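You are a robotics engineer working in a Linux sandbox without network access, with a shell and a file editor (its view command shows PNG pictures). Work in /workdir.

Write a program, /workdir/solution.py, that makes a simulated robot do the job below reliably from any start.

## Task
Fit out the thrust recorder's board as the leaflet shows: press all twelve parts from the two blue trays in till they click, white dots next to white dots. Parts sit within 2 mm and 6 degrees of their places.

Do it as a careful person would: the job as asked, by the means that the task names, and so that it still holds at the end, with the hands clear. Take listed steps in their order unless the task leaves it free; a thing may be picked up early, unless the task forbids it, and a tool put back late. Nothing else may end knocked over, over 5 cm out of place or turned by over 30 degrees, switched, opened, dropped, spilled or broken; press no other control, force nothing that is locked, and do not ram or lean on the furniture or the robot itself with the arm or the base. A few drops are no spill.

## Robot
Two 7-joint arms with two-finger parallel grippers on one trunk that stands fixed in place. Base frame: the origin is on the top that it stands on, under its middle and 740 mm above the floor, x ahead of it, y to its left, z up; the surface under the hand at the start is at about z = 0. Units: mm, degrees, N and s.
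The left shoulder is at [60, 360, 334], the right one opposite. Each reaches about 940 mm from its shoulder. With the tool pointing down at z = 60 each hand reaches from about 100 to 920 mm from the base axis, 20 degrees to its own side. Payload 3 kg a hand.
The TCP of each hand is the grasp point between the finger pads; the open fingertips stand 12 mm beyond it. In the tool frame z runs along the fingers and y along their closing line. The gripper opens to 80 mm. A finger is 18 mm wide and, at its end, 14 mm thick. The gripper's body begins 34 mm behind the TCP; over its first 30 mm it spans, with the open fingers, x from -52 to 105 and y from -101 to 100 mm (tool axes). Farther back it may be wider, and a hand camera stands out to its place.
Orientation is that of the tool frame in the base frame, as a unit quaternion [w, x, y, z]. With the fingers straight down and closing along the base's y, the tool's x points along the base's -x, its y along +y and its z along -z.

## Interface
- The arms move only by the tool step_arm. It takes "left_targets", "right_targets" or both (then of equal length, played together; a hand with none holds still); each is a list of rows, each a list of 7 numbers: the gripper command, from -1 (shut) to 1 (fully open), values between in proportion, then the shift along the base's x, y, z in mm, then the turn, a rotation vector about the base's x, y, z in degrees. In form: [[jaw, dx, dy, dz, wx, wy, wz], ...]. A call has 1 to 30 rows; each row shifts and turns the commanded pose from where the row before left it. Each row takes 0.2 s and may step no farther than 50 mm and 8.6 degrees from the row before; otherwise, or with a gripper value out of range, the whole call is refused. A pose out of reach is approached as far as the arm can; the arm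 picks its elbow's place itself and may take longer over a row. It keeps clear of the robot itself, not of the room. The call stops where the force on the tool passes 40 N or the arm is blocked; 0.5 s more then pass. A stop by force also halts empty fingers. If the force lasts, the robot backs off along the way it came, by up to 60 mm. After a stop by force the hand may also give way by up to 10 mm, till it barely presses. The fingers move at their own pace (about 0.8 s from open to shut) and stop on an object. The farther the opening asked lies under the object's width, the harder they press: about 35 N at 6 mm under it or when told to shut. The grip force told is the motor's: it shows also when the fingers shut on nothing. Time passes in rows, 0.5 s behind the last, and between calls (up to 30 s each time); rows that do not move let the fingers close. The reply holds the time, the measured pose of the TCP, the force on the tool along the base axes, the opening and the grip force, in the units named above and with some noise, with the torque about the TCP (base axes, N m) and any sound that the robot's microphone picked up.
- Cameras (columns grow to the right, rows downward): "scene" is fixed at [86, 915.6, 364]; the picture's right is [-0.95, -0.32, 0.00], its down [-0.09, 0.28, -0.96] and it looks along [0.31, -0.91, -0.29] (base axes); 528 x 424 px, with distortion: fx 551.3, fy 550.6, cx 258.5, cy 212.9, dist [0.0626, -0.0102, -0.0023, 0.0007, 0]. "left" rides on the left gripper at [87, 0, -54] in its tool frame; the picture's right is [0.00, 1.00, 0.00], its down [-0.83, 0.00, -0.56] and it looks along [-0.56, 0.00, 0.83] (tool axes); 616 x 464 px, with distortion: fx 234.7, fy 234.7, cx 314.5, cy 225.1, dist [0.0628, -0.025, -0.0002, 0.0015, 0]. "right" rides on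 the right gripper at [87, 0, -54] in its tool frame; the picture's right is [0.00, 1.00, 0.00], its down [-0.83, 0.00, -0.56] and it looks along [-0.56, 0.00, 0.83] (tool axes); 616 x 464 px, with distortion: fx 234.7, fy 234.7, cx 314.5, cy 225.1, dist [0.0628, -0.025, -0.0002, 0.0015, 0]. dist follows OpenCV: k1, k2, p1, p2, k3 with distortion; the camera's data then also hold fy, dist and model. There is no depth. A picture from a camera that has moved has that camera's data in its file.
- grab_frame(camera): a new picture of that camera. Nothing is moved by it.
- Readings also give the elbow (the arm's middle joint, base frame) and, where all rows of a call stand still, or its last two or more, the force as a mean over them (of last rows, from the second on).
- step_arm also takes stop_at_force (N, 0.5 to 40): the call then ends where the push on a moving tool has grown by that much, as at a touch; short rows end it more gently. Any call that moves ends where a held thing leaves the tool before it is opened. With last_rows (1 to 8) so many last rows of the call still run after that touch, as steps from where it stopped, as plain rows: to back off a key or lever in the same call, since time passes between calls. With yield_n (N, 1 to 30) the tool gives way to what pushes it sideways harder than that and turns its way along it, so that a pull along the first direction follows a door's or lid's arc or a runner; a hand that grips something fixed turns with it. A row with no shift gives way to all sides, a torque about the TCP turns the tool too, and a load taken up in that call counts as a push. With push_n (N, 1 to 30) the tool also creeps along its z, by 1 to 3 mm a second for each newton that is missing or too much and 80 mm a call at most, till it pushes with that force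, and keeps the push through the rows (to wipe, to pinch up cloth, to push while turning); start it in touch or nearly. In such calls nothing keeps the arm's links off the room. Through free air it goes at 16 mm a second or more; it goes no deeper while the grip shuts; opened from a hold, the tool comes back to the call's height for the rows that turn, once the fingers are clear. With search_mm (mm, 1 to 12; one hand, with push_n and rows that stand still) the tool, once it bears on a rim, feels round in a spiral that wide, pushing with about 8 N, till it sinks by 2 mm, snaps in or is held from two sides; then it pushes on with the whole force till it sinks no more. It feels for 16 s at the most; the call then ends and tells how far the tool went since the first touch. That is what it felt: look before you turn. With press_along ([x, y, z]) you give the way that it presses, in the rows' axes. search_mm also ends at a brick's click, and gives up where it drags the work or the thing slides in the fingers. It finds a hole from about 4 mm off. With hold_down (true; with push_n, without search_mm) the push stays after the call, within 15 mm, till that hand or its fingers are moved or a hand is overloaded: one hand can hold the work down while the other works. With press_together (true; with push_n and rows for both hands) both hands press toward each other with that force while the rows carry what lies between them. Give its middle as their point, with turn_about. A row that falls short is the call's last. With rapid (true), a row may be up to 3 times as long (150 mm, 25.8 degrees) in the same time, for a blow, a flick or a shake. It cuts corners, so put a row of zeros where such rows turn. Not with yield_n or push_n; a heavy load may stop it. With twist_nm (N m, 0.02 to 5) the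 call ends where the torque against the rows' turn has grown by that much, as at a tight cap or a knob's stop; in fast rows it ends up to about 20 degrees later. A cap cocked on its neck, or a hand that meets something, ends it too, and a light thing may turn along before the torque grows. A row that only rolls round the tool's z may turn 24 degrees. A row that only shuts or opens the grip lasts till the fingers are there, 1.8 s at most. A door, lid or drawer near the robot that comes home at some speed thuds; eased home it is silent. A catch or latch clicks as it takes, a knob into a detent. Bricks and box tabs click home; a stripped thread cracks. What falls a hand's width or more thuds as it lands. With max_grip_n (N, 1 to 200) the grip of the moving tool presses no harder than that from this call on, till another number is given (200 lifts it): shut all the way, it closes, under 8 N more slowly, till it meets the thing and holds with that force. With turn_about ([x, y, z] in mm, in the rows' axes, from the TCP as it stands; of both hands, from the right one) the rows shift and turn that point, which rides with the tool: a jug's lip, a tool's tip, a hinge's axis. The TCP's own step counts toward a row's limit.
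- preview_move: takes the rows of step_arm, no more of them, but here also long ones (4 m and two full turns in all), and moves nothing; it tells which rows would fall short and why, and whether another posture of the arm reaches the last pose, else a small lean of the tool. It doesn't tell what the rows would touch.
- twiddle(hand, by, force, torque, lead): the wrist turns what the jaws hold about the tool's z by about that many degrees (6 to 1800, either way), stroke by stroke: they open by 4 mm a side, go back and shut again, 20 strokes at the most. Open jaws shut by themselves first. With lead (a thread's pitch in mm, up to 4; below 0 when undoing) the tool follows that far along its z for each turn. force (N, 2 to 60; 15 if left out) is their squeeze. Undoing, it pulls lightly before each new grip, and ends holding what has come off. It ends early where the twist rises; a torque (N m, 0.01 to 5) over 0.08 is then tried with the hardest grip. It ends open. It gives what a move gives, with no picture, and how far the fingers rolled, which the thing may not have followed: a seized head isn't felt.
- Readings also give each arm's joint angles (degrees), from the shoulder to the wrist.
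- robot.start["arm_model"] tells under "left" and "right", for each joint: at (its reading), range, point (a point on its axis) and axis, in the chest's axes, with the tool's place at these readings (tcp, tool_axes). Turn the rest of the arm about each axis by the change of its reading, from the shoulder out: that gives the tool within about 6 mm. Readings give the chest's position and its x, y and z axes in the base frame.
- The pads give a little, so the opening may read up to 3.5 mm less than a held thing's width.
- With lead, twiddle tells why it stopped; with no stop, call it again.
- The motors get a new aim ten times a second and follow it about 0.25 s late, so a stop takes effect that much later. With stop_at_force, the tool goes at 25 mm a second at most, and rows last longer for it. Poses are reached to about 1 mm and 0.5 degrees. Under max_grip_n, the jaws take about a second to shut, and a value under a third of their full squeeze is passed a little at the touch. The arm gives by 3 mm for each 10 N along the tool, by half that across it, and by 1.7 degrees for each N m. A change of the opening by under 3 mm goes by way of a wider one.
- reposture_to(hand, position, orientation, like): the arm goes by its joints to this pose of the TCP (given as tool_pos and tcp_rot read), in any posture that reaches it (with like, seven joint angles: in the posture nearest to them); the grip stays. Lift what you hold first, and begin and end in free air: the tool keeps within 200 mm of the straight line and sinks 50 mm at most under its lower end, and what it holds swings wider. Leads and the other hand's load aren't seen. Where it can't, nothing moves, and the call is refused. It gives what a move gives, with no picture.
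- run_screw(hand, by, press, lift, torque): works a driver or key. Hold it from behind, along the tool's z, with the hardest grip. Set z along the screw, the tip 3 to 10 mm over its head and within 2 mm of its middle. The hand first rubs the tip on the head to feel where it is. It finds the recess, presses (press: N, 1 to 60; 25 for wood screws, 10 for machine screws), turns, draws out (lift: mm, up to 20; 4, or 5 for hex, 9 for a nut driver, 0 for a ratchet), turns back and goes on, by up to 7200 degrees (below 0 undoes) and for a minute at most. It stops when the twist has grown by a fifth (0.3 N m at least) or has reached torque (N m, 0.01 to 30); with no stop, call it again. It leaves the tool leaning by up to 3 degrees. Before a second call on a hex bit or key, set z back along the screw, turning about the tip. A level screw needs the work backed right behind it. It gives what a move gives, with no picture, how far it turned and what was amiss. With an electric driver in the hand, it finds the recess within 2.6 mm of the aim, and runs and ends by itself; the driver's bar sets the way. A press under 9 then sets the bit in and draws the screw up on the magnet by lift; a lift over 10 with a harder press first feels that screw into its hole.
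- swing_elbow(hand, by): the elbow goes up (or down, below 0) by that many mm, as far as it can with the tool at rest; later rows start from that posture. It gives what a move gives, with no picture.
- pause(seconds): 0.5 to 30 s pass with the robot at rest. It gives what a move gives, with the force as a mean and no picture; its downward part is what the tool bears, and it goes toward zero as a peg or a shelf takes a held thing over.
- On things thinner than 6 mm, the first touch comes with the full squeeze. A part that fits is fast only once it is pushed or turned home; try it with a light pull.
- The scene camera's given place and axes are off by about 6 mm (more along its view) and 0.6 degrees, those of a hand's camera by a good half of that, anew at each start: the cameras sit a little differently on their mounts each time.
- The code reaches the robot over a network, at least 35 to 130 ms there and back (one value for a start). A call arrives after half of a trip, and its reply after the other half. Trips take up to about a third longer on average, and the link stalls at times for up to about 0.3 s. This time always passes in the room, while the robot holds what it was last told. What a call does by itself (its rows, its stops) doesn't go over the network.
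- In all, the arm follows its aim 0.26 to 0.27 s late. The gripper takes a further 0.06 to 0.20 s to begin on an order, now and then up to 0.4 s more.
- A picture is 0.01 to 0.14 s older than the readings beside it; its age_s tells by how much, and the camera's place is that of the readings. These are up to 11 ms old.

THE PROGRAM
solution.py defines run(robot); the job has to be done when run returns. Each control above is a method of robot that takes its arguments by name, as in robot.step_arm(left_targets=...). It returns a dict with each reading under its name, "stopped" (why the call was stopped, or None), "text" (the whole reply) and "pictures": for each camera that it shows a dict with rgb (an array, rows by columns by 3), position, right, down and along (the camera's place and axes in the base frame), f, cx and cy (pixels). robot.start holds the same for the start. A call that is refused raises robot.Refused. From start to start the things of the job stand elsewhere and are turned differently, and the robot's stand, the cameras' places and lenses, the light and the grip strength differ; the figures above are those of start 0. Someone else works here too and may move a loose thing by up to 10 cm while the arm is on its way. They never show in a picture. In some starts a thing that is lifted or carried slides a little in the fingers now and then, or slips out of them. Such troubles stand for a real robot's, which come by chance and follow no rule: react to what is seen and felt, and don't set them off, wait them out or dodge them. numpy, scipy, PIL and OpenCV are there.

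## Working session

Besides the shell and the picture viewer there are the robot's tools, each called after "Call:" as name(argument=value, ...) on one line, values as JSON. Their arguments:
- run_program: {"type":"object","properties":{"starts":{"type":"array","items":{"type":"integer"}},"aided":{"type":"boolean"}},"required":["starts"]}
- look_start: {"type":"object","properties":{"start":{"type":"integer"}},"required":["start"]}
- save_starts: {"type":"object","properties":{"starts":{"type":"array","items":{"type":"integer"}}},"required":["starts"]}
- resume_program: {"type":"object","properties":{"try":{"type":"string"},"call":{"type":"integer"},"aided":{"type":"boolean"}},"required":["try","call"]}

Start 0 reads:
t: 0.0
left_tool_pos: [546.2, 105.2, 309.3]
left_tcp_rot: [0.0, 0.0, 1.0, 0.0]
left_ft_force: [0.3, 0.4, -0.5]
left_torque: [-0.01, 0.03, 0.02]
left_gripper_width: 80.3
left_gripper_force: 0.1
left_joint angles: [22.6, 1.5, 5.1, 120.1, -0.2, 58.3, 27.8]
left_elbow: [143.5, 320.0, 649.8]
right_tool_pos: [552.2, -402.7, 261.8]
right_tcp_rot: [0.0, 0.0, 1.0, 0.0]
right_ft_force: [-1.3, -0.5, 0.3]
right_torque: [-0.02, -0.03, 0.04]
right_gripper_width: 80.1
right_gripper_force: 0.0
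right_joint angles: [-5.3, -4.0, 0.3, 134.5, 0.0, 49.6, -5.0]
right_elbow: [120.1, -364.3, 654.9]
chest position: [-0.1, 0.0, 333.8]
chest axes: [[1.0, 0.0004, 0.0], [-0.0004, 1.0, 0.0], [0.0, 0.0, 1.0]]
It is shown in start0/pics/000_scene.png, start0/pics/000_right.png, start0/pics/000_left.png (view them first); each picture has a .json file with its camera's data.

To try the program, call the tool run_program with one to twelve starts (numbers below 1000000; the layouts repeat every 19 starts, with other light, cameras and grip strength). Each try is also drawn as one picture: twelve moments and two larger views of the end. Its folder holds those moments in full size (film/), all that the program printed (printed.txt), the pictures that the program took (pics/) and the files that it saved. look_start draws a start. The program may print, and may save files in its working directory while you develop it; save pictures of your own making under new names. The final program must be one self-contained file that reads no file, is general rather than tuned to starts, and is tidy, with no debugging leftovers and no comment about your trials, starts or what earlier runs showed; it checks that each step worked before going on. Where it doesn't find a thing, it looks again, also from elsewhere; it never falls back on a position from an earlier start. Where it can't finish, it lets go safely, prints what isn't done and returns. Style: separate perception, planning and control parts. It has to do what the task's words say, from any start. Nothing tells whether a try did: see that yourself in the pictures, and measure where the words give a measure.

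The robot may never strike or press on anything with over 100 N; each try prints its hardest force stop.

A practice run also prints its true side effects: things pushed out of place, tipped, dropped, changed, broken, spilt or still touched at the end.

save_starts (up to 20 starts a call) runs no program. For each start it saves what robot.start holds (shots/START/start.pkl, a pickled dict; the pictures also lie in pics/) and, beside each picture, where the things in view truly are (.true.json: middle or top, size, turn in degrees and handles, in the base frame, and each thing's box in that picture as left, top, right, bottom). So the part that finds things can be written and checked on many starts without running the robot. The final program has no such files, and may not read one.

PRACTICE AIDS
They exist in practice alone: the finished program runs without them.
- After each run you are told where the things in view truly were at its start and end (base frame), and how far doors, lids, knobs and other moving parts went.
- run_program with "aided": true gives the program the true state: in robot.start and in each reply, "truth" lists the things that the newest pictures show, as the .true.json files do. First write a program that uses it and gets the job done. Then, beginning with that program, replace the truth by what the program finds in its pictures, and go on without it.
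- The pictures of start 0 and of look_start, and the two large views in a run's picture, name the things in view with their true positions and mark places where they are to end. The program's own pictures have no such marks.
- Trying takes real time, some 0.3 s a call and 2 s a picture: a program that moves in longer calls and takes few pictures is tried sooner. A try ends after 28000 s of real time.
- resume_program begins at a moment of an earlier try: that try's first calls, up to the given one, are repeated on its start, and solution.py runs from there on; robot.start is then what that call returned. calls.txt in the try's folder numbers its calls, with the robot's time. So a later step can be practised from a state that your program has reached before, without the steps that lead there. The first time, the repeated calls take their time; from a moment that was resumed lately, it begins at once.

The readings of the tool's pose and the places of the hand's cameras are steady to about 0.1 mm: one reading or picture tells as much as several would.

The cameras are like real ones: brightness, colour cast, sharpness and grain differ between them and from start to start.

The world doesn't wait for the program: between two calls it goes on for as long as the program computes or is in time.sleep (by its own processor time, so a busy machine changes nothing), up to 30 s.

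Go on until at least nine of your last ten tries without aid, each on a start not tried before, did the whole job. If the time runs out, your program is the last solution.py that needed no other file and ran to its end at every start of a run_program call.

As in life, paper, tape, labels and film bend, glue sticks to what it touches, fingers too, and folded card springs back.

```bash
cd /workdir; ls -laR . | head -60; cat start0/pics/*.json; nproc; free -g; python3 -c "import cv2, scipy, numpy; print(cv2.__version__, scipy.__version__, numpy.__version__)"
```

```text
.:
total 16
drwxr-xr-x  4 agent agent 4096 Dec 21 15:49 .
drwxr-xr-x 22 root  root  4096 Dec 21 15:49 ..
drwxr-xr-x  2 agent agent 4096 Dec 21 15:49 pics
drwxr-xr-x  3 agent agent 4096 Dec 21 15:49 start0

./pics:
total 8
drwxr-xr-x 2 agent agent 4096 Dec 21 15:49 .
drwxr-xr-x 4 agent agent 4096 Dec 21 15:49 ..

./start0:
total 12
drwxr-xr-x 3 agent agent 4096 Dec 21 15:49 .
drwxr-xr-x 4 agent agent 4096 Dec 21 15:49 ..
drwxr-xr-x 2 agent agent 4096 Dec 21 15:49 pics

./start0/pics:
total 1024
drwxr-xr-x 2 agent agent   4096 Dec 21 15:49 .
drwxr-xr-x 3 agent agent   4096 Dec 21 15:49 ..
-rw-r--r-- 1 agent agent    267 Jan  1  1970 000_left.json
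-rw-r--r-- 1 agent agent 366142 Jan  1  1970 000_left.png
-rw-r--r-- 1 agent agent    268 Jan  1  1970 000_right.json
-rw-r--r-- 1 agent agent 325680 Jan  1  1970 000_right.png
-rw-r--r-- 1 agent agent    273 Jan  1  1970 000_scene.json
-rw-r--r-- 1 agent agent 329537 Jan  1  1970 000_scene.png
{"position": [458.7, 104.4, 362.5], "right": [-0.0015, 1.0, 0.0014], "down": [0.8272, 0.0005, 0.562], "along": [0.562, 0.0019, -0.8272], "f": 234.7, "cx": 314.5, "cy": 225.1, "fy": 234.7, "dist": [0.0628, -0.025, -0.0002, 0.0015, 0], "model": "radial", "age_s": 0.11}{"position": [465.7, -403.0, 315.3], "right": [-0.0014, 1.0, 0.0015], "down": [0.827, 0.0004, 0.5622], "along": [0.5622, 0.002, -0.827], "f": 234.7, "cx": 314.5, "cy": 225.1, "fy": 234.7, "dist": [0.0628, -0.025, -0.0002, 0.0015, 0], "model": "radial", "age_s": 0.108}{"position": [86.0, 915.6, 364.0], "right": [-0.9475, -0.3198, 0.0], "down": [-0.0936, 0.2772, -0.9562], "along": [0.3058, -0.906, -0.2926], "f": 551.3, "cx": 258.5, "cy": 212.9, "fy": 550.6, "dist": [0.0626, -0.0102, -0.0023, 0.0007, 0], "model": "radial", "age_s": 0.114}2
               total        used        free      shared  buff/cache   available
Mem:               3           0           3           0           0           3
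Swap:              0           0           0
4.12.0 1.16.1 2.3.5
```

View /workdir/start0/pics/000_scene.png

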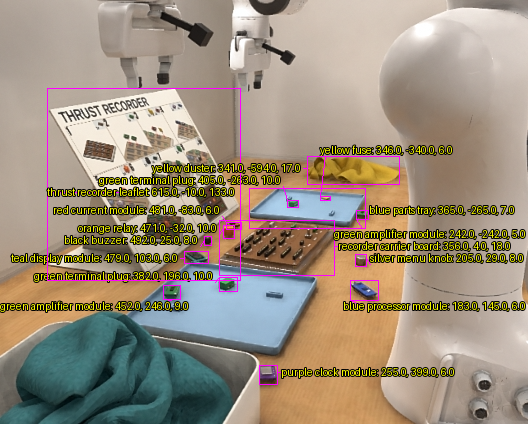

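View /workdir/start0/pics/000_left.png

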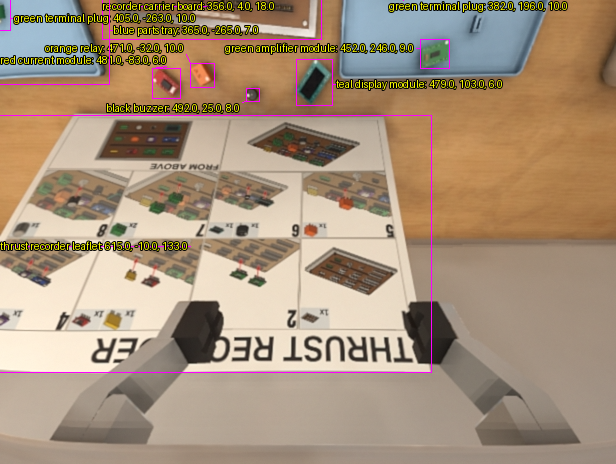

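View /workdir/start0/pics/000_right.png

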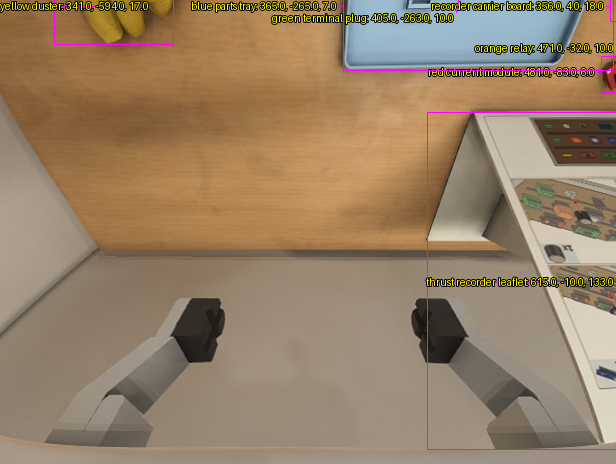

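Call:
save_starts(starts=[0,1,2,3,4,5,6,7,8,9,10,11,12,13,14,15,16,17,18])

```text
shots/0: start.pkl, pics/000_scene.true.json, pics/000_right.true.json, pics/000_left.true.json
shots/1: start.pkl, pics/000_scene.true.json, pics/000_right.true.json, pics/000_left.true.json
shots/2: start.pkl, pics/000_scene.true.json, pics/000_right.true.json, pics/000_left.true.json
shots/3: start.pkl, pics/000_scene.true.json, pics/000_right.true.json, pics/000_left.true.json
shots/4: start.pkl, pics/000_scene.true.json, pics/000_right.true.json, pics/000_left.true.json
shots/5: start.pkl, pics/000_scene.true.json, pics/000_right.true.json, pics/000_left.true.json
shots/6: start.pkl, pics/000_scene.true.json, pics/000_right.true.json, pics/000_left.true.json
shots/7: start.pkl, pics/000_scene.true.json, pics/000_right.true.json, pics/000_left.true.json
shots/8: start.pkl, pics/000_scene.true.json, pics/000_right.true.json, pics/000_left.true.json
shots/9: start.pkl, pics/000_scene.true.json, pics/000_right.true.json, pics/000_left.true.json
shots/10: start.pkl, pics/000_scene.true.json, pics/000_right.true.json, pics/000_left.true.json
shots/11: start.pkl, pics/000_scene.true.json, pics/000_right.true.json, pics/000_left.true.json
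shots/12: start.pkl, pics/000_scene.true.json, pics/000_right.true.json, pics/000_left.true.json
shots/13: start.pkl, pics/000_scene.true.json, pics/000_right.true.json, pics/000_left.true.json
shots/14: start.pkl, pics/000_scene.true.json, pics/000_right.true.json, pics/000_left.true.json
shots/15: start.pkl, pics/000_scene.true.json, pics/000_right.true.json, pics/000_left.true.json
shots/16: start.pkl, pics/000_scene.true.json, pics/000_right.true.json, pics/000_left.true.json
shots/17: start.pkl, pics/000_scene.true.json, pics/000_right.true.json, pics/000_left.true.json
shots/18: start.pkl, pics/000_scene.true.json, pics/000_right.true.json, pics/000_left.true.json
```

Call:
look_start(start=1)

```text
t: 0.0
left_tool_pos: [552.1, 92.8, 301.8]
left_tcp_rot: [0.0, 0.0, 1.0, 0.0]
left_ft_force: [1.0, 0.0, -0.5]
left_torque: [0.05, 0.02, 0.0]
left_gripper_width: 79.9
left_gripper_force: 0.0
left_joint angles: [22.2, 3.8, 6.5, 118.4, -0.5, 57.8, 28.9]
left_elbow: [150.9, 313.4, 642.1]
right_tool_pos: [496.8, -452.2, 248.6]
right_tcp_rot: [0.0, 0.0, 1.0, 0.0]
right_ft_force: [-0.6, -1.3, 0.2]
right_torque: [0.02, 0.0, 0.0]
right_gripper_width: 80.0
right_gripper_force: 0.0
right_joint angles: [-12.8, -10.6, 0.9, 144.1, 0.2, 46.6, -12.1]
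right_elbow: [84.0, -365.6, 661.3]
chest position: [0.1, -0.2, 334.0]
chest axes: [[1.0, 0.0004, 0.0], [-0.0004, 1.0, 0.0], [0.0, 0.0, 1.0]]
pictures: runs/002_start1/pics/000_scene.png, runs/002_start1/pics/000_right.png, runs/002_start1/pics/000_left.png
```

```bash
cd /workdir; ls -R shots/0 runs; cat shots/0/pics/000_scene.true.json; echo; cat shots/0/pics/000_left.true.json; echo; python3 -c "
import pickle
s=pickle.load(open('shots/0/start.pkl','rb'))
for k,v in s.items():
    if k=='pictures':
        for c,p in v.items(): print(c,{a:(b if a!='rgb' else b.shape) for a,b in p.items()})
    else: print(k,':',v)
"
```

```text
runs:
002_start1

runs/002_start1:
pics

runs/002_start1/pics:
000_left.json
000_left.png
000_right.json
000_right.png
000_scene.json
000_scene.png

shots/0:
pics
start.pkl

shots/0/pics:
000_left.json
000_left.png
000_left.true.json
000_right.json
000_right.png
000_right.true.json
000_scene.json
000_scene.png
000_scene.true.json
{"time_s": 0.0, "things": [{"name": "recorder carrier board", "centre": [356.0, 4.0, 18.0], "size": [216.0, 146.0, 36.0], "yaw": -94.0, "tilt": 0, "foot_top_z": [0.0, 36.0], "box": [219, 220, 334, 275]}, {"name": "blue processor module", "centre": [183.0, 145.0, 6.0], "size": [44.0, 19.0, 13.0], "yaw": 132.0, "tilt": 0, "foot_top_z": [0.0, 13.0], "box": [350, 280, 378, 300]}, {"name": "green amplifier module", "centre": [452.0, 246.0, 9.0], "size": [30.0, 20.0, 11.0], "yaw": -74.0, "tilt": 0, "foot_top_z": [4.0, 15.0], "box": [163, 285, 180, 299]}, {"name": "green amplifier module", "centre": [242.0, -242.0, 5.0], "size": [30.0, 20.0, 11.0], "yaw": -92.0, "tilt": 0, "foot_top_z": [0.0, 11.0], "box": [356, 210, 368, 219]}, {"name": "red current module", "centre": [481.0, -83.0, 6.0], "size": [26.0, 18.0, 13.0], "yaw":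 45.0, "tilt": 0, "foot_top_z": [0.0, 13.0], "box": [226, 222, 241, 229]}, {"name": "purple clock module", "centre": [255.0, 399.0, 6.0], "size": [24.0, 22.0, 13.0], "yaw": 114.0, "tilt": 0, "foot_top_z": [0.0, 13.0], "box": [259, 365, 277, 384]}, {"name": "teal display module", "centre": [479.0, 103.0, 6.0], "size": [42.0, 26.0, 11.0], "yaw": -38.0, "tilt": 0, "foot_top_z": [0.0, 11.0], "box": [184, 251, 208, 263]}, {"name": "orange relay", "centre": [471.0, -32.0, 10.0], "size": [19.0, 16.0, 20.0], "yaw": -156.0, "tilt": 0, "foot_top_z": [0.0, 21.0], "box": [223, 225, 234, 238]}, {"name": "black buzzer", "centre": [492.0, 25.0, 8.0], "size": [14.0, 14.0, 15.0], "yaw": 59.0, "tilt": 0, "foot_top_z": [0.0, 15.0], "box": [204, 236, 211, 245]}, {"name": "yellow fuse", "centre": [346.0, -340.0, 6.0], "size": [19.0, 5.0, 17.0], "yaw": -39.0, "tilt": 87, "foot_top_z": [3.0, 9.0], "box": [320, 196, 330, 200]}, {"name": "green terminal plug", "centre": [405.0, -263.0, 10.0], "size": [21.0, 12.0, 20.0], "yaw": -103.0, "tilt": 90, "foot_top_z": [4.0, 16.0], "box": [287, 200, 298, 207]}, {"name": "green terminal plug", "centre": [382.0, 196.0, 10.0], "size": [21.0, 12.0, 20.0], "yaw": 71.0, "tilt": 90, "foot_top_z": [4.0, 16.0], "box": [219, 277, 237, 291]}, {"name": "silver menu knob", "centre": [205.0, 29.0, 8.0], "size": [18.0, 18.0, 15.0], "yaw": 47.0, "tilt": 0, "foot_top_z": [0.0, 15.0], "box": [355, 254, 366, 266]}, {"name": "thrust recorder leaflet", "centre": [615.0, -10.0, 133.0], "size": [420.0, 193.0, 265.0], "yaw": -90.0, "tilt": 0, "foot_top_z": [0.0, 265.0], "box": [47, 88, 240, 280]}, {"name": "blue parts tray", "centre": [365.0, -265.0, 7.0], "size": [220.0, 220.0, 14.0], "yaw": -90.0, "tilt": 0, "foot_top_z": [0.0, 14.0], "box": [249, 188, 365, 228]}, {"name": "yellow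 duster", "centre": [341.0, -594.0, 17.0], "corners": [[218.0, -577.0, 1.0], [201.0, -646.0, 13.0], [455.0, -609.0, 13.0], [426.0, -536.0, 17.0]], "top_z": 60.0, "box": [307, 156, 399, 184]}]}
{"time_s": 0.0, "things": [{"name": "recorder carrier board", "centre": [356.0, 4.0, 18.0], "size": [216.0, 146.0, 36.0], "yaw": -94.0, "tilt": 0, "foot_top_z": [0.0, 36.0], "box": [102, -54, 321, 39]}, {"name": "blue processor module", "centre": [183.0, 145.0, 6.0], "size": [44.0, 19.0, 13.0], "yaw": 132.0, "tilt": 0, "foot_top_z": [0.0, 13.0]}, {"name": "green amplifier module", "centre": [452.0, 246.0, 9.0], "size": [30.0, 20.0, 11.0], "yaw": -74.0, "tilt": 0, "foot_top_z": [4.0, 15.0], "box": [420, 39, 449, 68]}, {"name": "green amplifier module", "centre": [242.0, -242.0, 5.0], "size": [30.0, 20.0, 11.0], "yaw": -92.0, "tilt": 0, "foot_top_z": [0.0, 11.0]}, {"name": "red current module", "centre": [481.0, -83.0, 6.0], "size": [26.0, 18.0, 13.0], "yaw": 45.0, "tilt": 0, "foot_top_z": [0.0, 13.0], "box": [152, 68, 180, 98]}, {"name": "purple clock module", "centre": [255.0, 399.0, 6.0], "size": [24.0, 22.0, 13.0], "yaw": 114.0, "tilt": 0, "foot_top_z": [0.0, 13.0]}, {"name": "teal display module", "centre": [479.0, 103.0, 6.0], "size": [42.0, 26.0, 11.0], "yaw": -38.0, "tilt": 0, "foot_top_z": [0.0, 11.0], "box": [296, 59, 332, 105]}, {"name": "orange relay", "centre": [471.0, -32.0, 10.0], "size": [19.0, 16.0, 20.0], "yaw": -156.0, "tilt": 0, "foot_top_z": [0.0, 21.0], "box": [190, 63, 214, 87]}, {"name": "black buzzer", "centre": [492.0, 25.0, 8.0], "size": [14.0, 14.0, 15.0], "yaw": 59.0, "tilt": 0, "foot_top_z": [0.0, 15.0], "box": [246, 88, 259, 101]}, {"name": "yellow fuse", "centre": [346.0, -340.0, 6.0], "size": [19.0, 5.0, 17.0], "yaw": -39.0, "tilt": 87, "foot_top_z":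 [3.0, 9.0]}, {"name": "green terminal plug", "centre": [405.0, -263.0, 10.0], "size": [21.0, 12.0, 20.0], "yaw": -103.0, "tilt": 90, "foot_top_z": [4.0, 16.0], "box": [-22, -4, 10, 30]}, {"name": "green terminal plug", "centre": [382.0, 196.0, 10.0], "size": [21.0, 12.0, 20.0], "yaw": 71.0, "tilt": 90, "foot_top_z": [4.0, 16.0], "box": [389, -48, 418, -11]}, {"name": "silver menu knob", "centre": [205.0, 29.0, 8.0], "size": [18.0, 18.0, 15.0], "yaw": 47.0, "tilt": 0, "foot_top_z": [0.0, 15.0]}, {"name": "thrust recorder leaflet", "centre": [615.0, -10.0, 133.0], "size": [420.0, 193.0, 265.0], "yaw": -90.0, "tilt": 0, "foot_top_z": [0.0, 265.0], "box": [-41, 115, 431, 372]}, {"name": "blue parts tray", "centre": [365.0, -265.0, 7.0], "size": [220.0, 220.0, 14.0], "yaw": -90.0, "tilt": 0, "foot_top_z": [0.0, 14.0], "box": [-36, -49, 109, 84]}, {"name": "yellow duster", "centre": [341.0, -594.0, 17.0], "corners": [[218.0, -577.0, 1.0], [201.0, -646.0, 13.0], [455.0, -609.0, 13.0], [426.0, -536.0, 17.0]], "top_z": 60.0}]}
stopped : None
text : t: 0.0
left_tool_pos: [546.2, 105.2, 309.3]
left_tcp_rot: [0.0, 0.0, 1.0, 0.0]
left_ft_force: [0.3, 0.4, -0.5]
left_torque: [-0.01, 0.03, 0.02]
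left_gripper_width: 80.3
left_gripper_force: 0.1
left_joint angles: [22.6, 1.5, 5.1, 120.1, -0.2, 58.3, 27.8]
left_elbow: [143.5, 320.0, 649.8]
right_tool_pos: [552.2, -402.7, 261.8]
right_tcp_rot: [0.0, 0.0, 1.0, 0.0]
right_ft_force: [-1.3, -0.5, 0.3]
right_torque: [-0.02, -0.03, 0.04]
right_gripper_width: 80.1
right_gripper_force: 0.0
right_joint angles: [-5.3, -4.0, 0.3, 134.5, 0.0, 49.6, -5.0]
right_elbow: [120.1, -364.3, 654.9]
chest position: [-0.1, 0.0, 333.8]
chest axes: [[1.0, 0.0004, 0.0], [-0.0004, 1.0, 0.0], [0.0, 0.0, 1.0]]
t : 0.0
left_tool_pos : [546.2, 105.2, 309.3]
left_tcp_rot : [0.0, 0.0, 1.0, 0.0]
left_ft_force : [0.3, 0.4, -0.5]
left_torque : [-0.01, 0.03, 0.02]
left_gripper_width : 80.3
left_gripper_force : 0.1
left_joint angles : [22.6, 1.5, 5.1, 120.1, -0.2, 58.3, 27.8]
left_elbow : [143.5, 320.0, 649.8]
right_tool_pos : [552.2, -402.7, 261.8]
right_tcp_rot : [0.0, 0.0, 1.0, 0.0]
right_ft_force : [-1.3, -0.5, 0.3]
right_torque : [-0.02, -0.03, 0.04]
right_gripper_width : 80.1
right_gripper_force : 0.0
right_joint angles : [-5.3, -4.0, 0.3, 134.5, 0.0, 49.6, -5.0]
right_elbow : [120.1, -364.3, 654.9]
chest position : [-0.1, 0.0, 333.8]
chest axes : [[1.0, 0.0004, 0.0], [-0.0004, 1.0, 0.0], [0.0, 0.0, 1.0]]
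scene {'position': array([ 86. , 915.6, 364. ]), 'right': array([-0.9475, -0.3198,  0.    ]), 'down': array([-0.0936,  0.2772, -0.9562]), 'along': array([ 0.3058, -0.906 , -0.2926]), 'f': 551.3, 'cx': 258.5, 'cy': 212.9, 'fy': 550.6, 'dist': array([ 0.0626, -0.0102, -0.0023,  0.0007,  0.    ]), 'model': 'radial', 'age_s': 0.114, 'rgb': (424, 528, 3)}
right {'position': array([ 465.7, -403. ,  315.3]), 'right': array([-0.0014,  1.    ,  0.0015]), 'down': array([8.270e-01, 4.000e-04, 5.622e-01]), 'along': array([ 0.5622,  0.002 , -0.827 ]), 'f': 234.7, 'cx': 314.5, 'cy': 225.1, 'fy': 234.7, 'dist': array([ 0.0628, -0.025 , -0.0002,  0.0015,  0.    ]), 'model': 'radial', 'age_s': 0.108, 'rgb': (464, 616, 3)}
left {'position': array([458.7, 104.4, 362.5]), 'right': array([-0.0015,  1.    ,  0.0014]), 'down': array([8.272e-01, 5.000e-04, 5.620e-01]), 'along': array([ 0.562 ,  0.0019, -0.8272]), 'f': 234.7, 'cx': 314.5, 'cy': 225.1, 'fy': 234.7, 'dist': array([ 0.0628, -0.025 , -0.0002,  0.0015,  0.    ]), 'model': 'radial', 'age_s': 0.11, 'rgb': (464, 616, 3)}
arm_model : {'left': {'at': [22.62, 1.54, 5.07, 120.14, -0.16, 58.33, 27.8], 'range': [[-164.0, 164.0], [-99.0, 99.0], [-164.0, 164.0], [6.0, 174.0], [-164.0, 164.0], [-33.0, 179.0], [-209.0, 119.0]], 'point': [[60.0, 360.0, 0.0], [60.0, 360.0, 0.0], [67.8, 356.7, 315.9], [140.8, 318.4, 313.7], [468.4, 146.1, 182.3], [468.4, 146.1, 182.3], [546.3, 105.1, 75.3]], 'axis': [[0.0, 0.0, -1.0], [0.3846, 0.9231, 0.0], [-0.0247, 0.0103, -0.9996], [0.4647, 0.8855, -0.0024], [-0.753, 0.3966, 0.5251], [0.466, 0.8848, 0.0], [0.0001, 0.0, 1.0]], 'slides': [False, False, False, False, False, False, False], 'tcp': [546.3, 105.1, -24.7], 'tool_axes': [[-1.0, -0.0004, 0.0001], [-0.0004, 1.0, 0.0001], [-0.0001, 0.0, -1.0]]}, 'right': {'at':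 [-5.3, -4.04, 0.31, 134.46, 0.03, 49.58, -5.04], 'range': [[-164.0, 164.0], [-99.0, 99.0], [-164.0, 164.0], [6.0, 174.0], [-164.0, 164.0], [-33.0, 179.0], [-209.0, 119.0]], 'point': [[60.0, -360.0, 0.0], [60.0, -360.0, 0.0], [37.8, -357.9, 315.3], [119.8, -365.1, 321.1], [464.3, -395.3, 134.9], [464.3, -395.3, 134.9], [552.0, -403.0, 27.9]], 'axis': [[0.0, 0.0, 1.0], [0.0924, 0.9957, 0.0], [-0.0702, 0.0065, 0.9975], [0.0871, 0.9962, -0.0004], [0.7584, -0.0666, -0.6484], [0.0874, 0.9962, 0.0], [0.0, 0.0, -1.0]], 'slides': [False, False, False, False, False, False, False], 'tcp': [552.0, -403.0, -72.1], 'tool_axes': [[-1.0, -0.0004, 0.0], [-0.0004, 1.0, 0.0], [0.0, 0.0, -1.0]]}}
```

View /workdir/runs/002_start1/pics/000_scene.png

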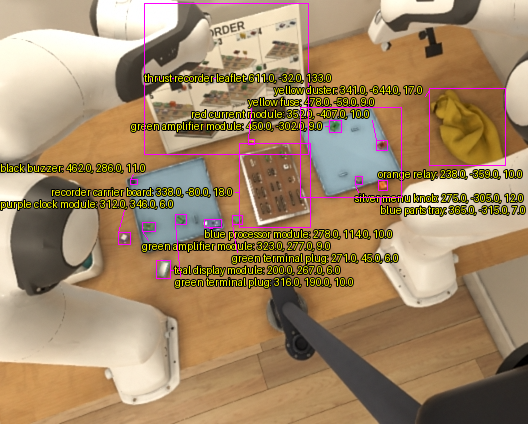

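```bash
cd /workdir; mkdir -p dev; cat > dev/tab.py <<'E'
import json,pickle,numpy as np
for s in range(19):
    st=pickle.load(open(f'shots/{s}/start.pkl','rb'))
    th={}
    L=[]
    for c in ['scene','left','right']:
        for t in json.load(open(f'shots/{s}/pics/000_{c}.true.json'))['things']:
            k=(t['name'],tuple(t['centre']))
            if k not in th: th[k]=t
    print('== start',s,'L',st['left_tool_pos'],'R',st['right_tool_pos'],'scene',st['pictures']['scene']['position'],st['pictures']['scene']['rgb'].shape,st['pictures']['left']['rgb'].shape,st['pictures']['left']['f'], 'chest',st['chest position'])
    for k,t in th.items():
        print('   ',t['name'].ljust(26),t['centre'],t.get('size'),t.get('yaw'),t.get('tilt'),t.get('foot_top_z'))
E
python3 dev/tab.py > dev/tab.txt; head -120 dev/tab.txt; grep == dev/tab.txt
python3 -c "
import cv2,numpy as np
ims=[cv2.resize(cv2.imread(f'shots/{s}/pics/000_scene.png'),(480,380)) for s in range(19)]+[np.zeros((380,480,3),np.uint8)]
cv2.imwrite('dev/scenes.png',np.vstack([np.hstack(ims[i*4:i*4+4]) for i in range(5)]))
"
```

```text
== start 0 L [546.2, 105.2, 309.3] R [552.2, -402.7, 261.8] scene [ 86.  915.6 364. ] (424, 528, 3) (464, 616, 3) 234.7 chest [-0.1, 0.0, 333.8]
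    recorder carrier board     [356.0, 4.0, 18.0] [216.0, 146.0, 36.0] -94.0 0 [0.0, 36.0]
    blue processor module      [183.0, 145.0, 6.0] [44.0, 19.0, 13.0] 132.0 0 [0.0, 13.0]
    green amplifier module     [452.0, 246.0, 9.0] [30.0, 20.0, 11.0] -74.0 0 [4.0, 15.0]
    green amplifier module     [242.0, -242.0, 5.0] [30.0, 20.0, 11.0] -92.0 0 [0.0, 11.0]
    red current module         [481.0, -83.0, 6.0] [26.0, 18.0, 13.0] 45.0 0 [0.0, 13.0]
    purple clock module        [255.0, 399.0, 6.0] [24.0, 22.0, 13.0] 114.0 0 [0.0, 13.0]
    teal display module        [479.0, 103.0, 6.0] [42.0, 26.0, 11.0] -38.0 0 [0.0, 11.0]
    orange relay               [471.0, -32.0, 10.0] [19.0, 16.0, 20.0] -156.0 0 [0.0, 21.0]
    black buzzer               [492.0, 25.0, 8.0] [14.0, 14.0, 15.0] 59.0 0 [0.0, 15.0]
    yellow fuse                [346.0, -340.0, 6.0] [19.0, 5.0, 17.0] -39.0 87 [3.0, 9.0]
    green terminal plug        [405.0, -263.0, 10.0] [21.0, 12.0, 20.0] -103.0 90 [4.0, 16.0]
    green terminal plug        [382.0, 196.0, 10.0] [21.0, 12.0, 20.0] 71.0 90 [4.0, 16.0]
    silver menu knob           [205.0, 29.0, 8.0] [18.0, 18.0, 15.0] 47.0 0 [0.0, 15.0]
    thrust recorder leaflet    [615.0, -10.0, 133.0] [420.0, 193.0, 265.0] -90.0 0 [0.0, 265.0]
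    blue parts tray            [365.0, -265.0, 7.0] [220.0, 220.0, 14.0] -90.0 0 [0.0, 14.0]
    yellow duster              [341.0, -594.0, 17.0] None None None None
== start 1 L [552.1, 92.8, 301.8] R [496.8, -452.2, 248.6] scene [ -51.7   88.8 1046.2] (424, 528, 3) (464, 616, 3) 234.7 chest [0.1, -0.2, 334.0]
    recorder carrier board     [338.0, -80.0, 18.0] [216.0, 146.0, 36.0] -3.0 0 [0.0, 36.0]
    blue processor module      [278.0, 114.0, 10.0] [44.0, 19.0, 13.0] -102.0 0 [4.0, 17.0]
    green amplifier module     [323.0, 277.0, 9.0] [30.0, 20.0, 11.0] -118.0 0 [4.0, 15.0]
    green amplifier module     [450.0, -302.0, 9.0] [30.0, 20.0, 11.0] 127.0 0 [4.0, 15.0]
    red current module         [352.0, -407.0, 10.0] [26.0, 18.0, 13.0] 108.0 0 [4.0, 17.0]
    purple clock module        [312.0, 346.0, 6.0] [24.0, 22.0, 13.0] -42.0 0 [0.0, 13.0]
    teal display module        [200.0, 267.0, 6.0] [42.0, 26.0, 11.0] 147.0 0 [0.0, 11.0]
    orange relay               [238.0, -359.0, 10.0] [19.0, 16.0, 20.0] 2.0 0 [0.0, 21.0]
    black buzzer               [462.0, 286.0, 11.0] [14.0, 14.0, 15.0] -166.0 90 [3.0, 19.0]
    yellow fuse                [478.0, -59.0, 9.0] [19.0, 5.0, 17.0] -121.0 0 [0.0, 17.0]
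    green terminal plug        [271.0, 45.0, 6.0] [21.0, 12.0, 20.0] -155.0 90 [0.0, 12.0]
    green terminal plug        [316.0, 190.0, 10.0] [21.0, 12.0, 20.0] 34.0 90 [4.0, 16.0]
    silver menu knob           [275.0, -305.0, 12.0] [18.0, 18.0, 15.0] -3.0 0 [4.0, 19.0]
    thrust recorder leaflet    [611.0, -32.0, 133.0] [420.0, 193.0, 265.0] -91.0 0 [0.0, 265.0]
    blue parts tray            [365.0, -315.0, 7.0] [220.0, 220.0, 14.0] -90.0 0 [0.0, 14.0]
    yellow duster              [341.0, -644.0, 17.0] None None None None
== start 2 L [623.7, 241.7, 296.6] R [593.9, -308.9, 273.4] scene [ -6.1  40.2 988.2] (424, 528, 3) (464, 616, 3) 234.7 chest [0.0, 0.0, 333.9]
    recorder carrier board     [354.0, 6.0, 18.0] [216.0, 146.0, 36.0] -91.0 0 [0.0, 36.0]
    blue processor module      [161.0, 285.0, 6.0] [44.0, 19.0, 13.0] 35.0 0 [0.0, 13.0]
    green amplifier module     [416.0, 196.0, 9.0] [30.0, 20.0, 11.0] 74.0 0 [4.0, 15.0]
    green amplifier module     [308.0, -190.0, 9.0] [30.0, 20.0, 11.0] 138.0 0 [4.0, 15.0]
    red current module         [240.0, -232.0, 6.0] [26.0, 18.0, 13.0] 94.0 0 [0.0, 13.0]
    purple clock module        [305.0, 403.0, 6.0] [24.0, 22.0, 13.0] 153.0 0 [0.0, 13.0]
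    teal display module        [528.0, 277.0, 6.0] [42.0, 26.0, 11.0] -166.0 0 [0.0, 11.0]
    orange relay               [418.0, -348.0, 14.0] [19.0, 16.0, 20.0] -87.0 0 [4.0, 25.0]
    black buzzer               [456.0, 8.0, 8.0] [14.0, 14.0, 15.0] -149.0 0 [0.0, 15.0]
    yellow fuse                [365.0, -180.0, 6.0] [19.0, 5.0, 17.0] 140.0 87 [3.0, 9.0]
    green terminal plug        [219.0, -121.0, 6.0] [21.0, 12.0, 20.0] -125.0 90 [0.0, 12.0]
    green terminal plug        [226.0, -54.0, 6.0] [21.0, 12.0, 20.0] -45.0 90 [0.0, 12.0]
    silver menu knob           [475.0, -127.0, 8.0] [18.0, 18.0, 15.0] -106.0 0 [0.0, 15.0]
    thrust recorder leaflet    [615.0, -10.0, 133.0] [420.0, 193.0, 265.0] -90.0 0 [0.0, 265.0]
    blue parts tray            [361.0, -268.0, 7.0] [220.0, 220.0, 14.0] -90.0 0 [0.0, 14.0]
    blue module tray           [365.0, 245.0, 7.0] [220.0, 220.0, 14.0] -90.0 0 [0.0, 14.0]
== start 3 L [485.1, -7.6, 269.1] R [415.8, -475.4, 345.3] scene [ -93.7 -100.8 1014.1] (424, 528, 3) (464, 616, 3) 234.7 chest [-0.1, -0.1, 334.0]
    recorder carrier board     [338.0, -72.0, 18.0] [216.0, 146.0, 36.0] -84.0 0 [0.0, 36.0]
    blue processor module      [395.0, 181.0, 10.0] [44.0, 19.0, 13.0] 170.0 0 [4.0, 17.0]
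    green amplifier module     [234.0, 228.0, 9.0] [30.0, 20.0, 11.0] -22.0 0 [4.0, 15.0]
    green amplifier module     [198.0, -191.0, 5.0] [30.0, 20.0, 11.0] 54.0 0 [0.0, 11.0]
    red current module         [265.0, -320.0, 10.0] [26.0, 18.0, 13.0] 71.0 0 [4.0, 17.0]
    purple clock module        [177.0, -41.0, 6.0] [24.0, 22.0, 13.0] -10.0 0 [0.0, 13.0]
    teal display module        [196.0, 45.0, 6.0] [42.0, 26.0, 11.0] -4.0 0 [0.0, 11.0]
    orange relay               [202.0, -82.0, 10.0] [19.0, 16.0, 20.0] -176.0 0 [0.0, 21.0]
    black buzzer               [412.0, 235.0, 12.0] [14.0, 14.0, 15.0] 136.0 0 [4.0, 19.0]
    yellow fuse                [268.0, -440.0, 9.0] [19.0, 5.0, 17.0] -127.0 0 [0.0, 17.0]
    green terminal plug        [171.0, -12.0, 6.0] [21.0, 12.0, 20.0] 7.0 90 [0.0, 12.0]
    green terminal plug        [308.0, 211.0, 10.0] [21.0, 12.0, 20.0] 18.0 90 [4.0, 16.0]
    silver menu knob           [266.0, -394.0, 12.0] [18.0, 18.0, 15.0] -158.0 0 [4.0, 19.0]
    thrust recorder leaflet    [560.0, -58.0, 133.0] [420.0, 193.0, 265.0] -89.0 0 [0.0, 265.0]
    blue module tray           [315.0, 195.0, 7.0] [220.0, 220.0, 14.0] -90.0 0 [0.0, 14.0]
    yellow duster              [291.0, -644.0, 17.0] None None None None
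== start 4 L [593.7, 146.1, 245.2] R [573.6, -317.1, 349.0] scene [ 73.  849.5 319.2] (424, 528, 3) (464, 616, 3) 234.7 chest [-0.0, -0.2, 334.0]
    recorder carrier board     [365.0, 40.0, 18.0] [216.0, 146.0, 36.0] -90.0 0 [0.0, 36.0]
    blue processor module      [193.0, 234.0, 6.0] [44.0, 19.0, 13.0] -140.0 0 [0.0, 13.0]
    green amplifier module     [268.0, 385.0, 9.0] [30.0, 20.0, 11.0] 90.0 0 [4.0, 15.0]
    green amplifier module     [487.0, -297.0, 5.0] [30.0, 20.0, 11.0] 93.0 0 [0.0, 11.0]
    red current module         [408.0, -275.0, 10.0] [26.0, 18.0, 13.0] 164.0 0 [4.0, 17.0]
    purple clock module        [298.0, 264.0, 12.0] [24.0, 22.0, 13.0] -40.0 1 [6.0, 19.0]
    teal display module        [432.0, 220.0, 10.0] [42.0, 26.0, 11.0] -65.0 0 [4.0, 15.0]
    orange relay               [467.0, 128.0, 10.0] [19.0, 16.0, 20.0] 34.0 0 [0.0, 21.0]
    black buzzer               [380.0, 173.0, 8.0] [14.0, 14.0, 15.0] 66.0 0 [0.0, 15.0]
    yellow fuse                [398.0, -165.0, 6.0] [19.0, 5.0, 17.0] 75.0 87 [3.0, 9.0]
    green terminal plug        [389.0, -341.0, 6.0] [21.0, 12.0, 20.0] -3.0 90 [0.0, 12.0]
    green terminal plug        [253.0, 146.0, 6.0] [21.0, 12.0, 20.0] -97.0 90 [0.0, 12.0]
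    silver menu knob           [223.0, -264.0, 8.0] [18.0, 18.0, 15.0] 90.0 0 [0.0, 15.0]
    thrust recorder leaflet    [606.0, 19.0, 133.0] [420.0, 193.0, 265.0] -90.0 0 [0.0, 265.0]
    blue module tray           [365.0, 295.0, 7.0] [220.0, 220.0, 14.0] -90.0 0 [0.0, 14.0]
    blue parts tray            [365.0, -215.0, 7.0] [220.0, 220.0, 14.0] -90.0 0 [0.0, 14.0]
== start 5 L [551.8, -13.4, 253.8] R [454.7, -524.9, 351.5] scene [  85.2  -81.5 1054.8] (424, 528, 3) (464, 616, 3) 234.7 chest [-0.1, -0.1, 334.1]
    recorder carrier board     [378.0, -159.0, 18.0] [216.0, 146.0, 36.0] -69.0 0 [0.0, 36.0]
    blue processor module      [120.0, 144.0, 6.0] [44.0, 19.0, 13.0] -59.0 0 [0.0, 13.0]
    green amplifier module     [319.0, 100.0, 9.0] [30.0, 20.0, 11.0] -105.0 0 [4.0, 15.0]
    green amplifier module     [175.0, -250.0, 5.0] [30.0, 20.0, 11.0] -15.0 0 [0.0, 11.0]
    red current module         [178.0, -341.0, 6.0] [26.0, 18.0, 13.0] -148.0 0 [0.0, 13.0]
    purple clock module        [322.0, 5.0, 10.0] [24.0, 22.0, 13.0] -124.0 0 [4.0, 17.0]
    teal display module        [161.0, 18.0, 6.0] [42.0, 26.0, 11.0] -15.0 0 [0.0, 11.0]
    orange relay               [212.0, -195.0, 10.0] [19.0, 16.0, 20.0] 6.0 0 [0.0, 21.0]
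    black buzzer               [426.0, 60.0, 12.0] [14.0, 14.0, 15.0] -66.0 0 [4.0, 19.0]
    yellow fuse                [397.0, -405.0, 6.0] [19.0, 5.0, 17.0] 136.0 87 [3.0, 9.0]
    green terminal plug        [207.0, -82.0, 6.0] [21.0, 12.0, 20.0] 66.0 90 [0.0, 12.0]
    green terminal plug        [416.0, 25.0, 10.0] [21.0, 12.0, 20.0] -48.0 90 [4.0, 16.0]
    silver menu knob           [418.0, -354.0, 12.0] [18.0, 18.0, 15.0] -91.0 0 [4.0, 19.0]
    thrust recorder leaflet    [602.0, -140.0, 133.0] [420.0, 193.0, 265.0] -89.0 0 [0.0, 265.0]
    blue module tray           [365.0, 95.0, 7.0] [220.0, 220.0, 14.0] -90.0 0 [0.0, 14.0]
    blue parts tray            [360.0, -432.0, 7.0] [220.0, 220.0, 14.0] -89.0 0 [0.0, 14.0]
== start 6 L [556.1, 64.2, 303.8] R [549.3, -428.3, 262.8] scene [-96.2   3.4 886.3] (424, 528, 3) (464, 616, 3) 234.7 chest [0.2, -0.0, 334.1]
    recorder carrier board     [258.0, 40.0, 18.0] [216.0, 146.0, 36.0] -92.0 0 [0.0, 36.0]
    blue processor module      [342.0, 212.0, 10.0] [44.0, 19.0, 13.0] 28.0 0 [4.0, 17.0]
    green amplifier module     [422.0, 415.0, 5.0] [30.0, 20.0, 11.0] 135.0 0 [0.0, 11.0]
    green amplifier module     [465.0, -221.0, 5.0] [30.0, 20.0, 11.0] 131.0 0 [0.0, 11.0]
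    red current module         [264.0, -127.0, 10.0] [26.0, 18.0, 13.0] -14.0 0 [4.0, 17.0]
    purple clock module        [384.0, 134.0, 6.0] [24.0, 22.0, 13.0] 87.0 0 [0.0, 13.0]
    teal display module        [322.0, 295.0, 10.0] [42.0, 26.0, 11.0] 153.0 0 [4.0, 15.0]
    orange relay               [389.0, -79.0, 10.0] [19.0, 16.0, 20.0] 137.0 0 [0.0, 21.0]
    black buzzer               [412.0, 333.0, 8.0] [14.0, 14.0, 15.0] 89.0 0 [0.0, 15.0]
    green terminal plug        [321.0, -176.0, 10.0] [21.0, 12.0, 20.0] 11.0 90 [4.0, 16.0]
    green terminal plug        [231.0, 351.0, 10.0] [21.0, 12.0, 20.0] 153.0 90 [4.0, 16.0]
    silver menu knob           [339.0, -312.0, 12.0] [18.0, 18.0, 15.0] 57.0 0 [4.0, 19.0]
    thrust recorder leaflet    [515.0, 40.0, 133.0] [420.0, 193.0, 265.0] -90.0 0 [0.0, 265.0]
    yellow duster              [241.0, -544.0, 17.0] None None None None
    blue parts tray            [265.0, -215.0, 7.0] [220.0, 220.0, 14.0] -90.0 0 [0.0, 14.0]
== start 7 L [484.9, 12.8, 259.4] R [426.0, -421.3, 350.3] scene [  20.8 -692.1  818.2] (424, 528, 3) (464, 616, 3) 234.7 chest [-0.1, 0.1, 334.1]
    recorder carrier board     [351.0, -65.0, 18.0] [216.0, 146.0, 36.0] -86.0 0 [0.0, 36.0]
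== start 0 L [546.2, 105.2, 309.3] R [552.2, -402.7, 261.8] scene [ 86.  915.6 364. ] (424, 528, 3) (464, 616, 3) 234.7 chest [-0.1, 0.0, 333.8]
== start 1 L [552.1, 92.8, 301.8] R [496.8, -452.2, 248.6] scene [ -51.7   88.8 1046.2] (424, 528, 3) (464, 616, 3) 234.7 chest [0.1, -0.2, 334.0]
== start 2 L [623.7, 241.7, 296.6] R [593.9, -308.9, 273.4] scene [ -6.1  40.2 988.2] (424, 528, 3) (464, 616, 3) 234.7 chest [0.0, 0.0, 333.9]
== start 3 L [485.1, -7.6, 269.1] R [415.8, -475.4, 345.3] scene [ -93.7 -100.8 1014.1] (424, 528, 3) (464, 616, 3) 234.7 chest [-0.1, -0.1, 334.0]
== start 4 L [593.7, 146.1, 245.2] R [573.6, -317.1, 349.0] scene [ 73.  849.5 319.2] (424, 528, 3) (464, 616, 3) 234.7 chest [-0.0, -0.2, 334.0]
== start 5 L [551.8, -13.4, 253.8] R [454.7, -524.9, 351.5] scene [  85.2  -81.5 1054.8] (424, 528, 3) (464, 616, 3) 234.7 chest [-0.1, -0.1, 334.1]
== start 6 L [556.1, 64.2, 303.8] R [549.3, -428.3, 262.8] scene [-96.2   3.4 886.3] (424, 528, 3) (464, 616, 3) 234.7 chest [0.2, -0.0, 334.1]
== start 7 L [484.9, 12.8, 259.4] R [426.0, -421.3, 350.3] scene [  20.8 -692.1  818.2] (424, 528, 3) (464, 616, 3) 234.7 chest [-0.1, 0.1, 334.1]
== start 8 L [556.9, -57.2, 255.6] R [425.2, -521.4, 257.8] scene [-120.9  -95.7 1036.7] (424, 528, 3) (464, 616, 3) 234.7 chest [-0.1, 0.1, 333.9]
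== start 9 L [634.8, 158.2, 276.3] R [538.4, -312.5, 252.5] scene [-98.7   3.1 884.2] (424, 528, 3) (464, 616, 3) 234.7 chest [0.0, 0.1, 333.9]
== start 10 L [556.3, 146.4, 323.9] R [511.6, -307.4, 346.8] scene [ 10.5 122.2 997.1] (424, 528, 3) (464, 616, 3) 234.7 chest [0.1, 0.1, 334.0]
== start 11 L [628.5, 239.9, 274.7] R [635.7, -272.8, 301.3] scene [-203.3 -211.7 1451.1] (424, 528, 3) (464, 616, 3) 234.7 chest [0.2, -0.1, 334.0]
== start 12 L [633.7, -88.6, 254.1] R [459.7, -460.2, 261.4] scene [ -42.7  -75.1 1056.1] (424, 528, 3) (464, 616, 3) 234.7 chest [-0.1, -0.1, 333.9]
== start 13 L [575.1, 88.1, 297.7] R [404.5, -442.8, 342.3] scene [-96.6  -0.9 885.9] (424, 528, 3) (464, 616, 3) 234.7 chest [-0.0, 0.2, 333.9]
== start 14 L [584.0, 352.4, 308.9] R [512.5, -161.8, 269.6] scene [ 83.  838.3 402.2] (424, 528, 3) (464, 616, 3) 234.7 chest [-0.1, -0.2, 334.0]
== start 15 L [602.5, 182.7, 256.8] R [527.7, -231.8, 328.9] scene [107.6 948.  306.3] (424, 528, 3) (464, 616, 3) 234.7 chest [0.1, -0.1, 334.1]
== start 16 L [492.3, 228.1, 257.9] R [509.8, -199.8, 266.2] scene [   6.    31.  1033.1] (424, 528, 3) (464, 616, 3) 234.7 chest [-0.0, -0.1, 334.3]
== start 17 L [600.7, 52.8, 320.9] R [417.3, -476.5, 351.3] scene [  27.8 -211.4 1035.9] (424, 528, 3) (464, 616, 3) 234.7 chest [0.1, -0.1, 334.1]
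== start 18 L [426.1, 492.6, 300.4] R [580.8, 87.3, 262.4] scene [  88.2  137.8 1086.4] (424, 528, 3) (464, 616, 3) 234.7 chest [-0.1, -0.1, 334.1]
```

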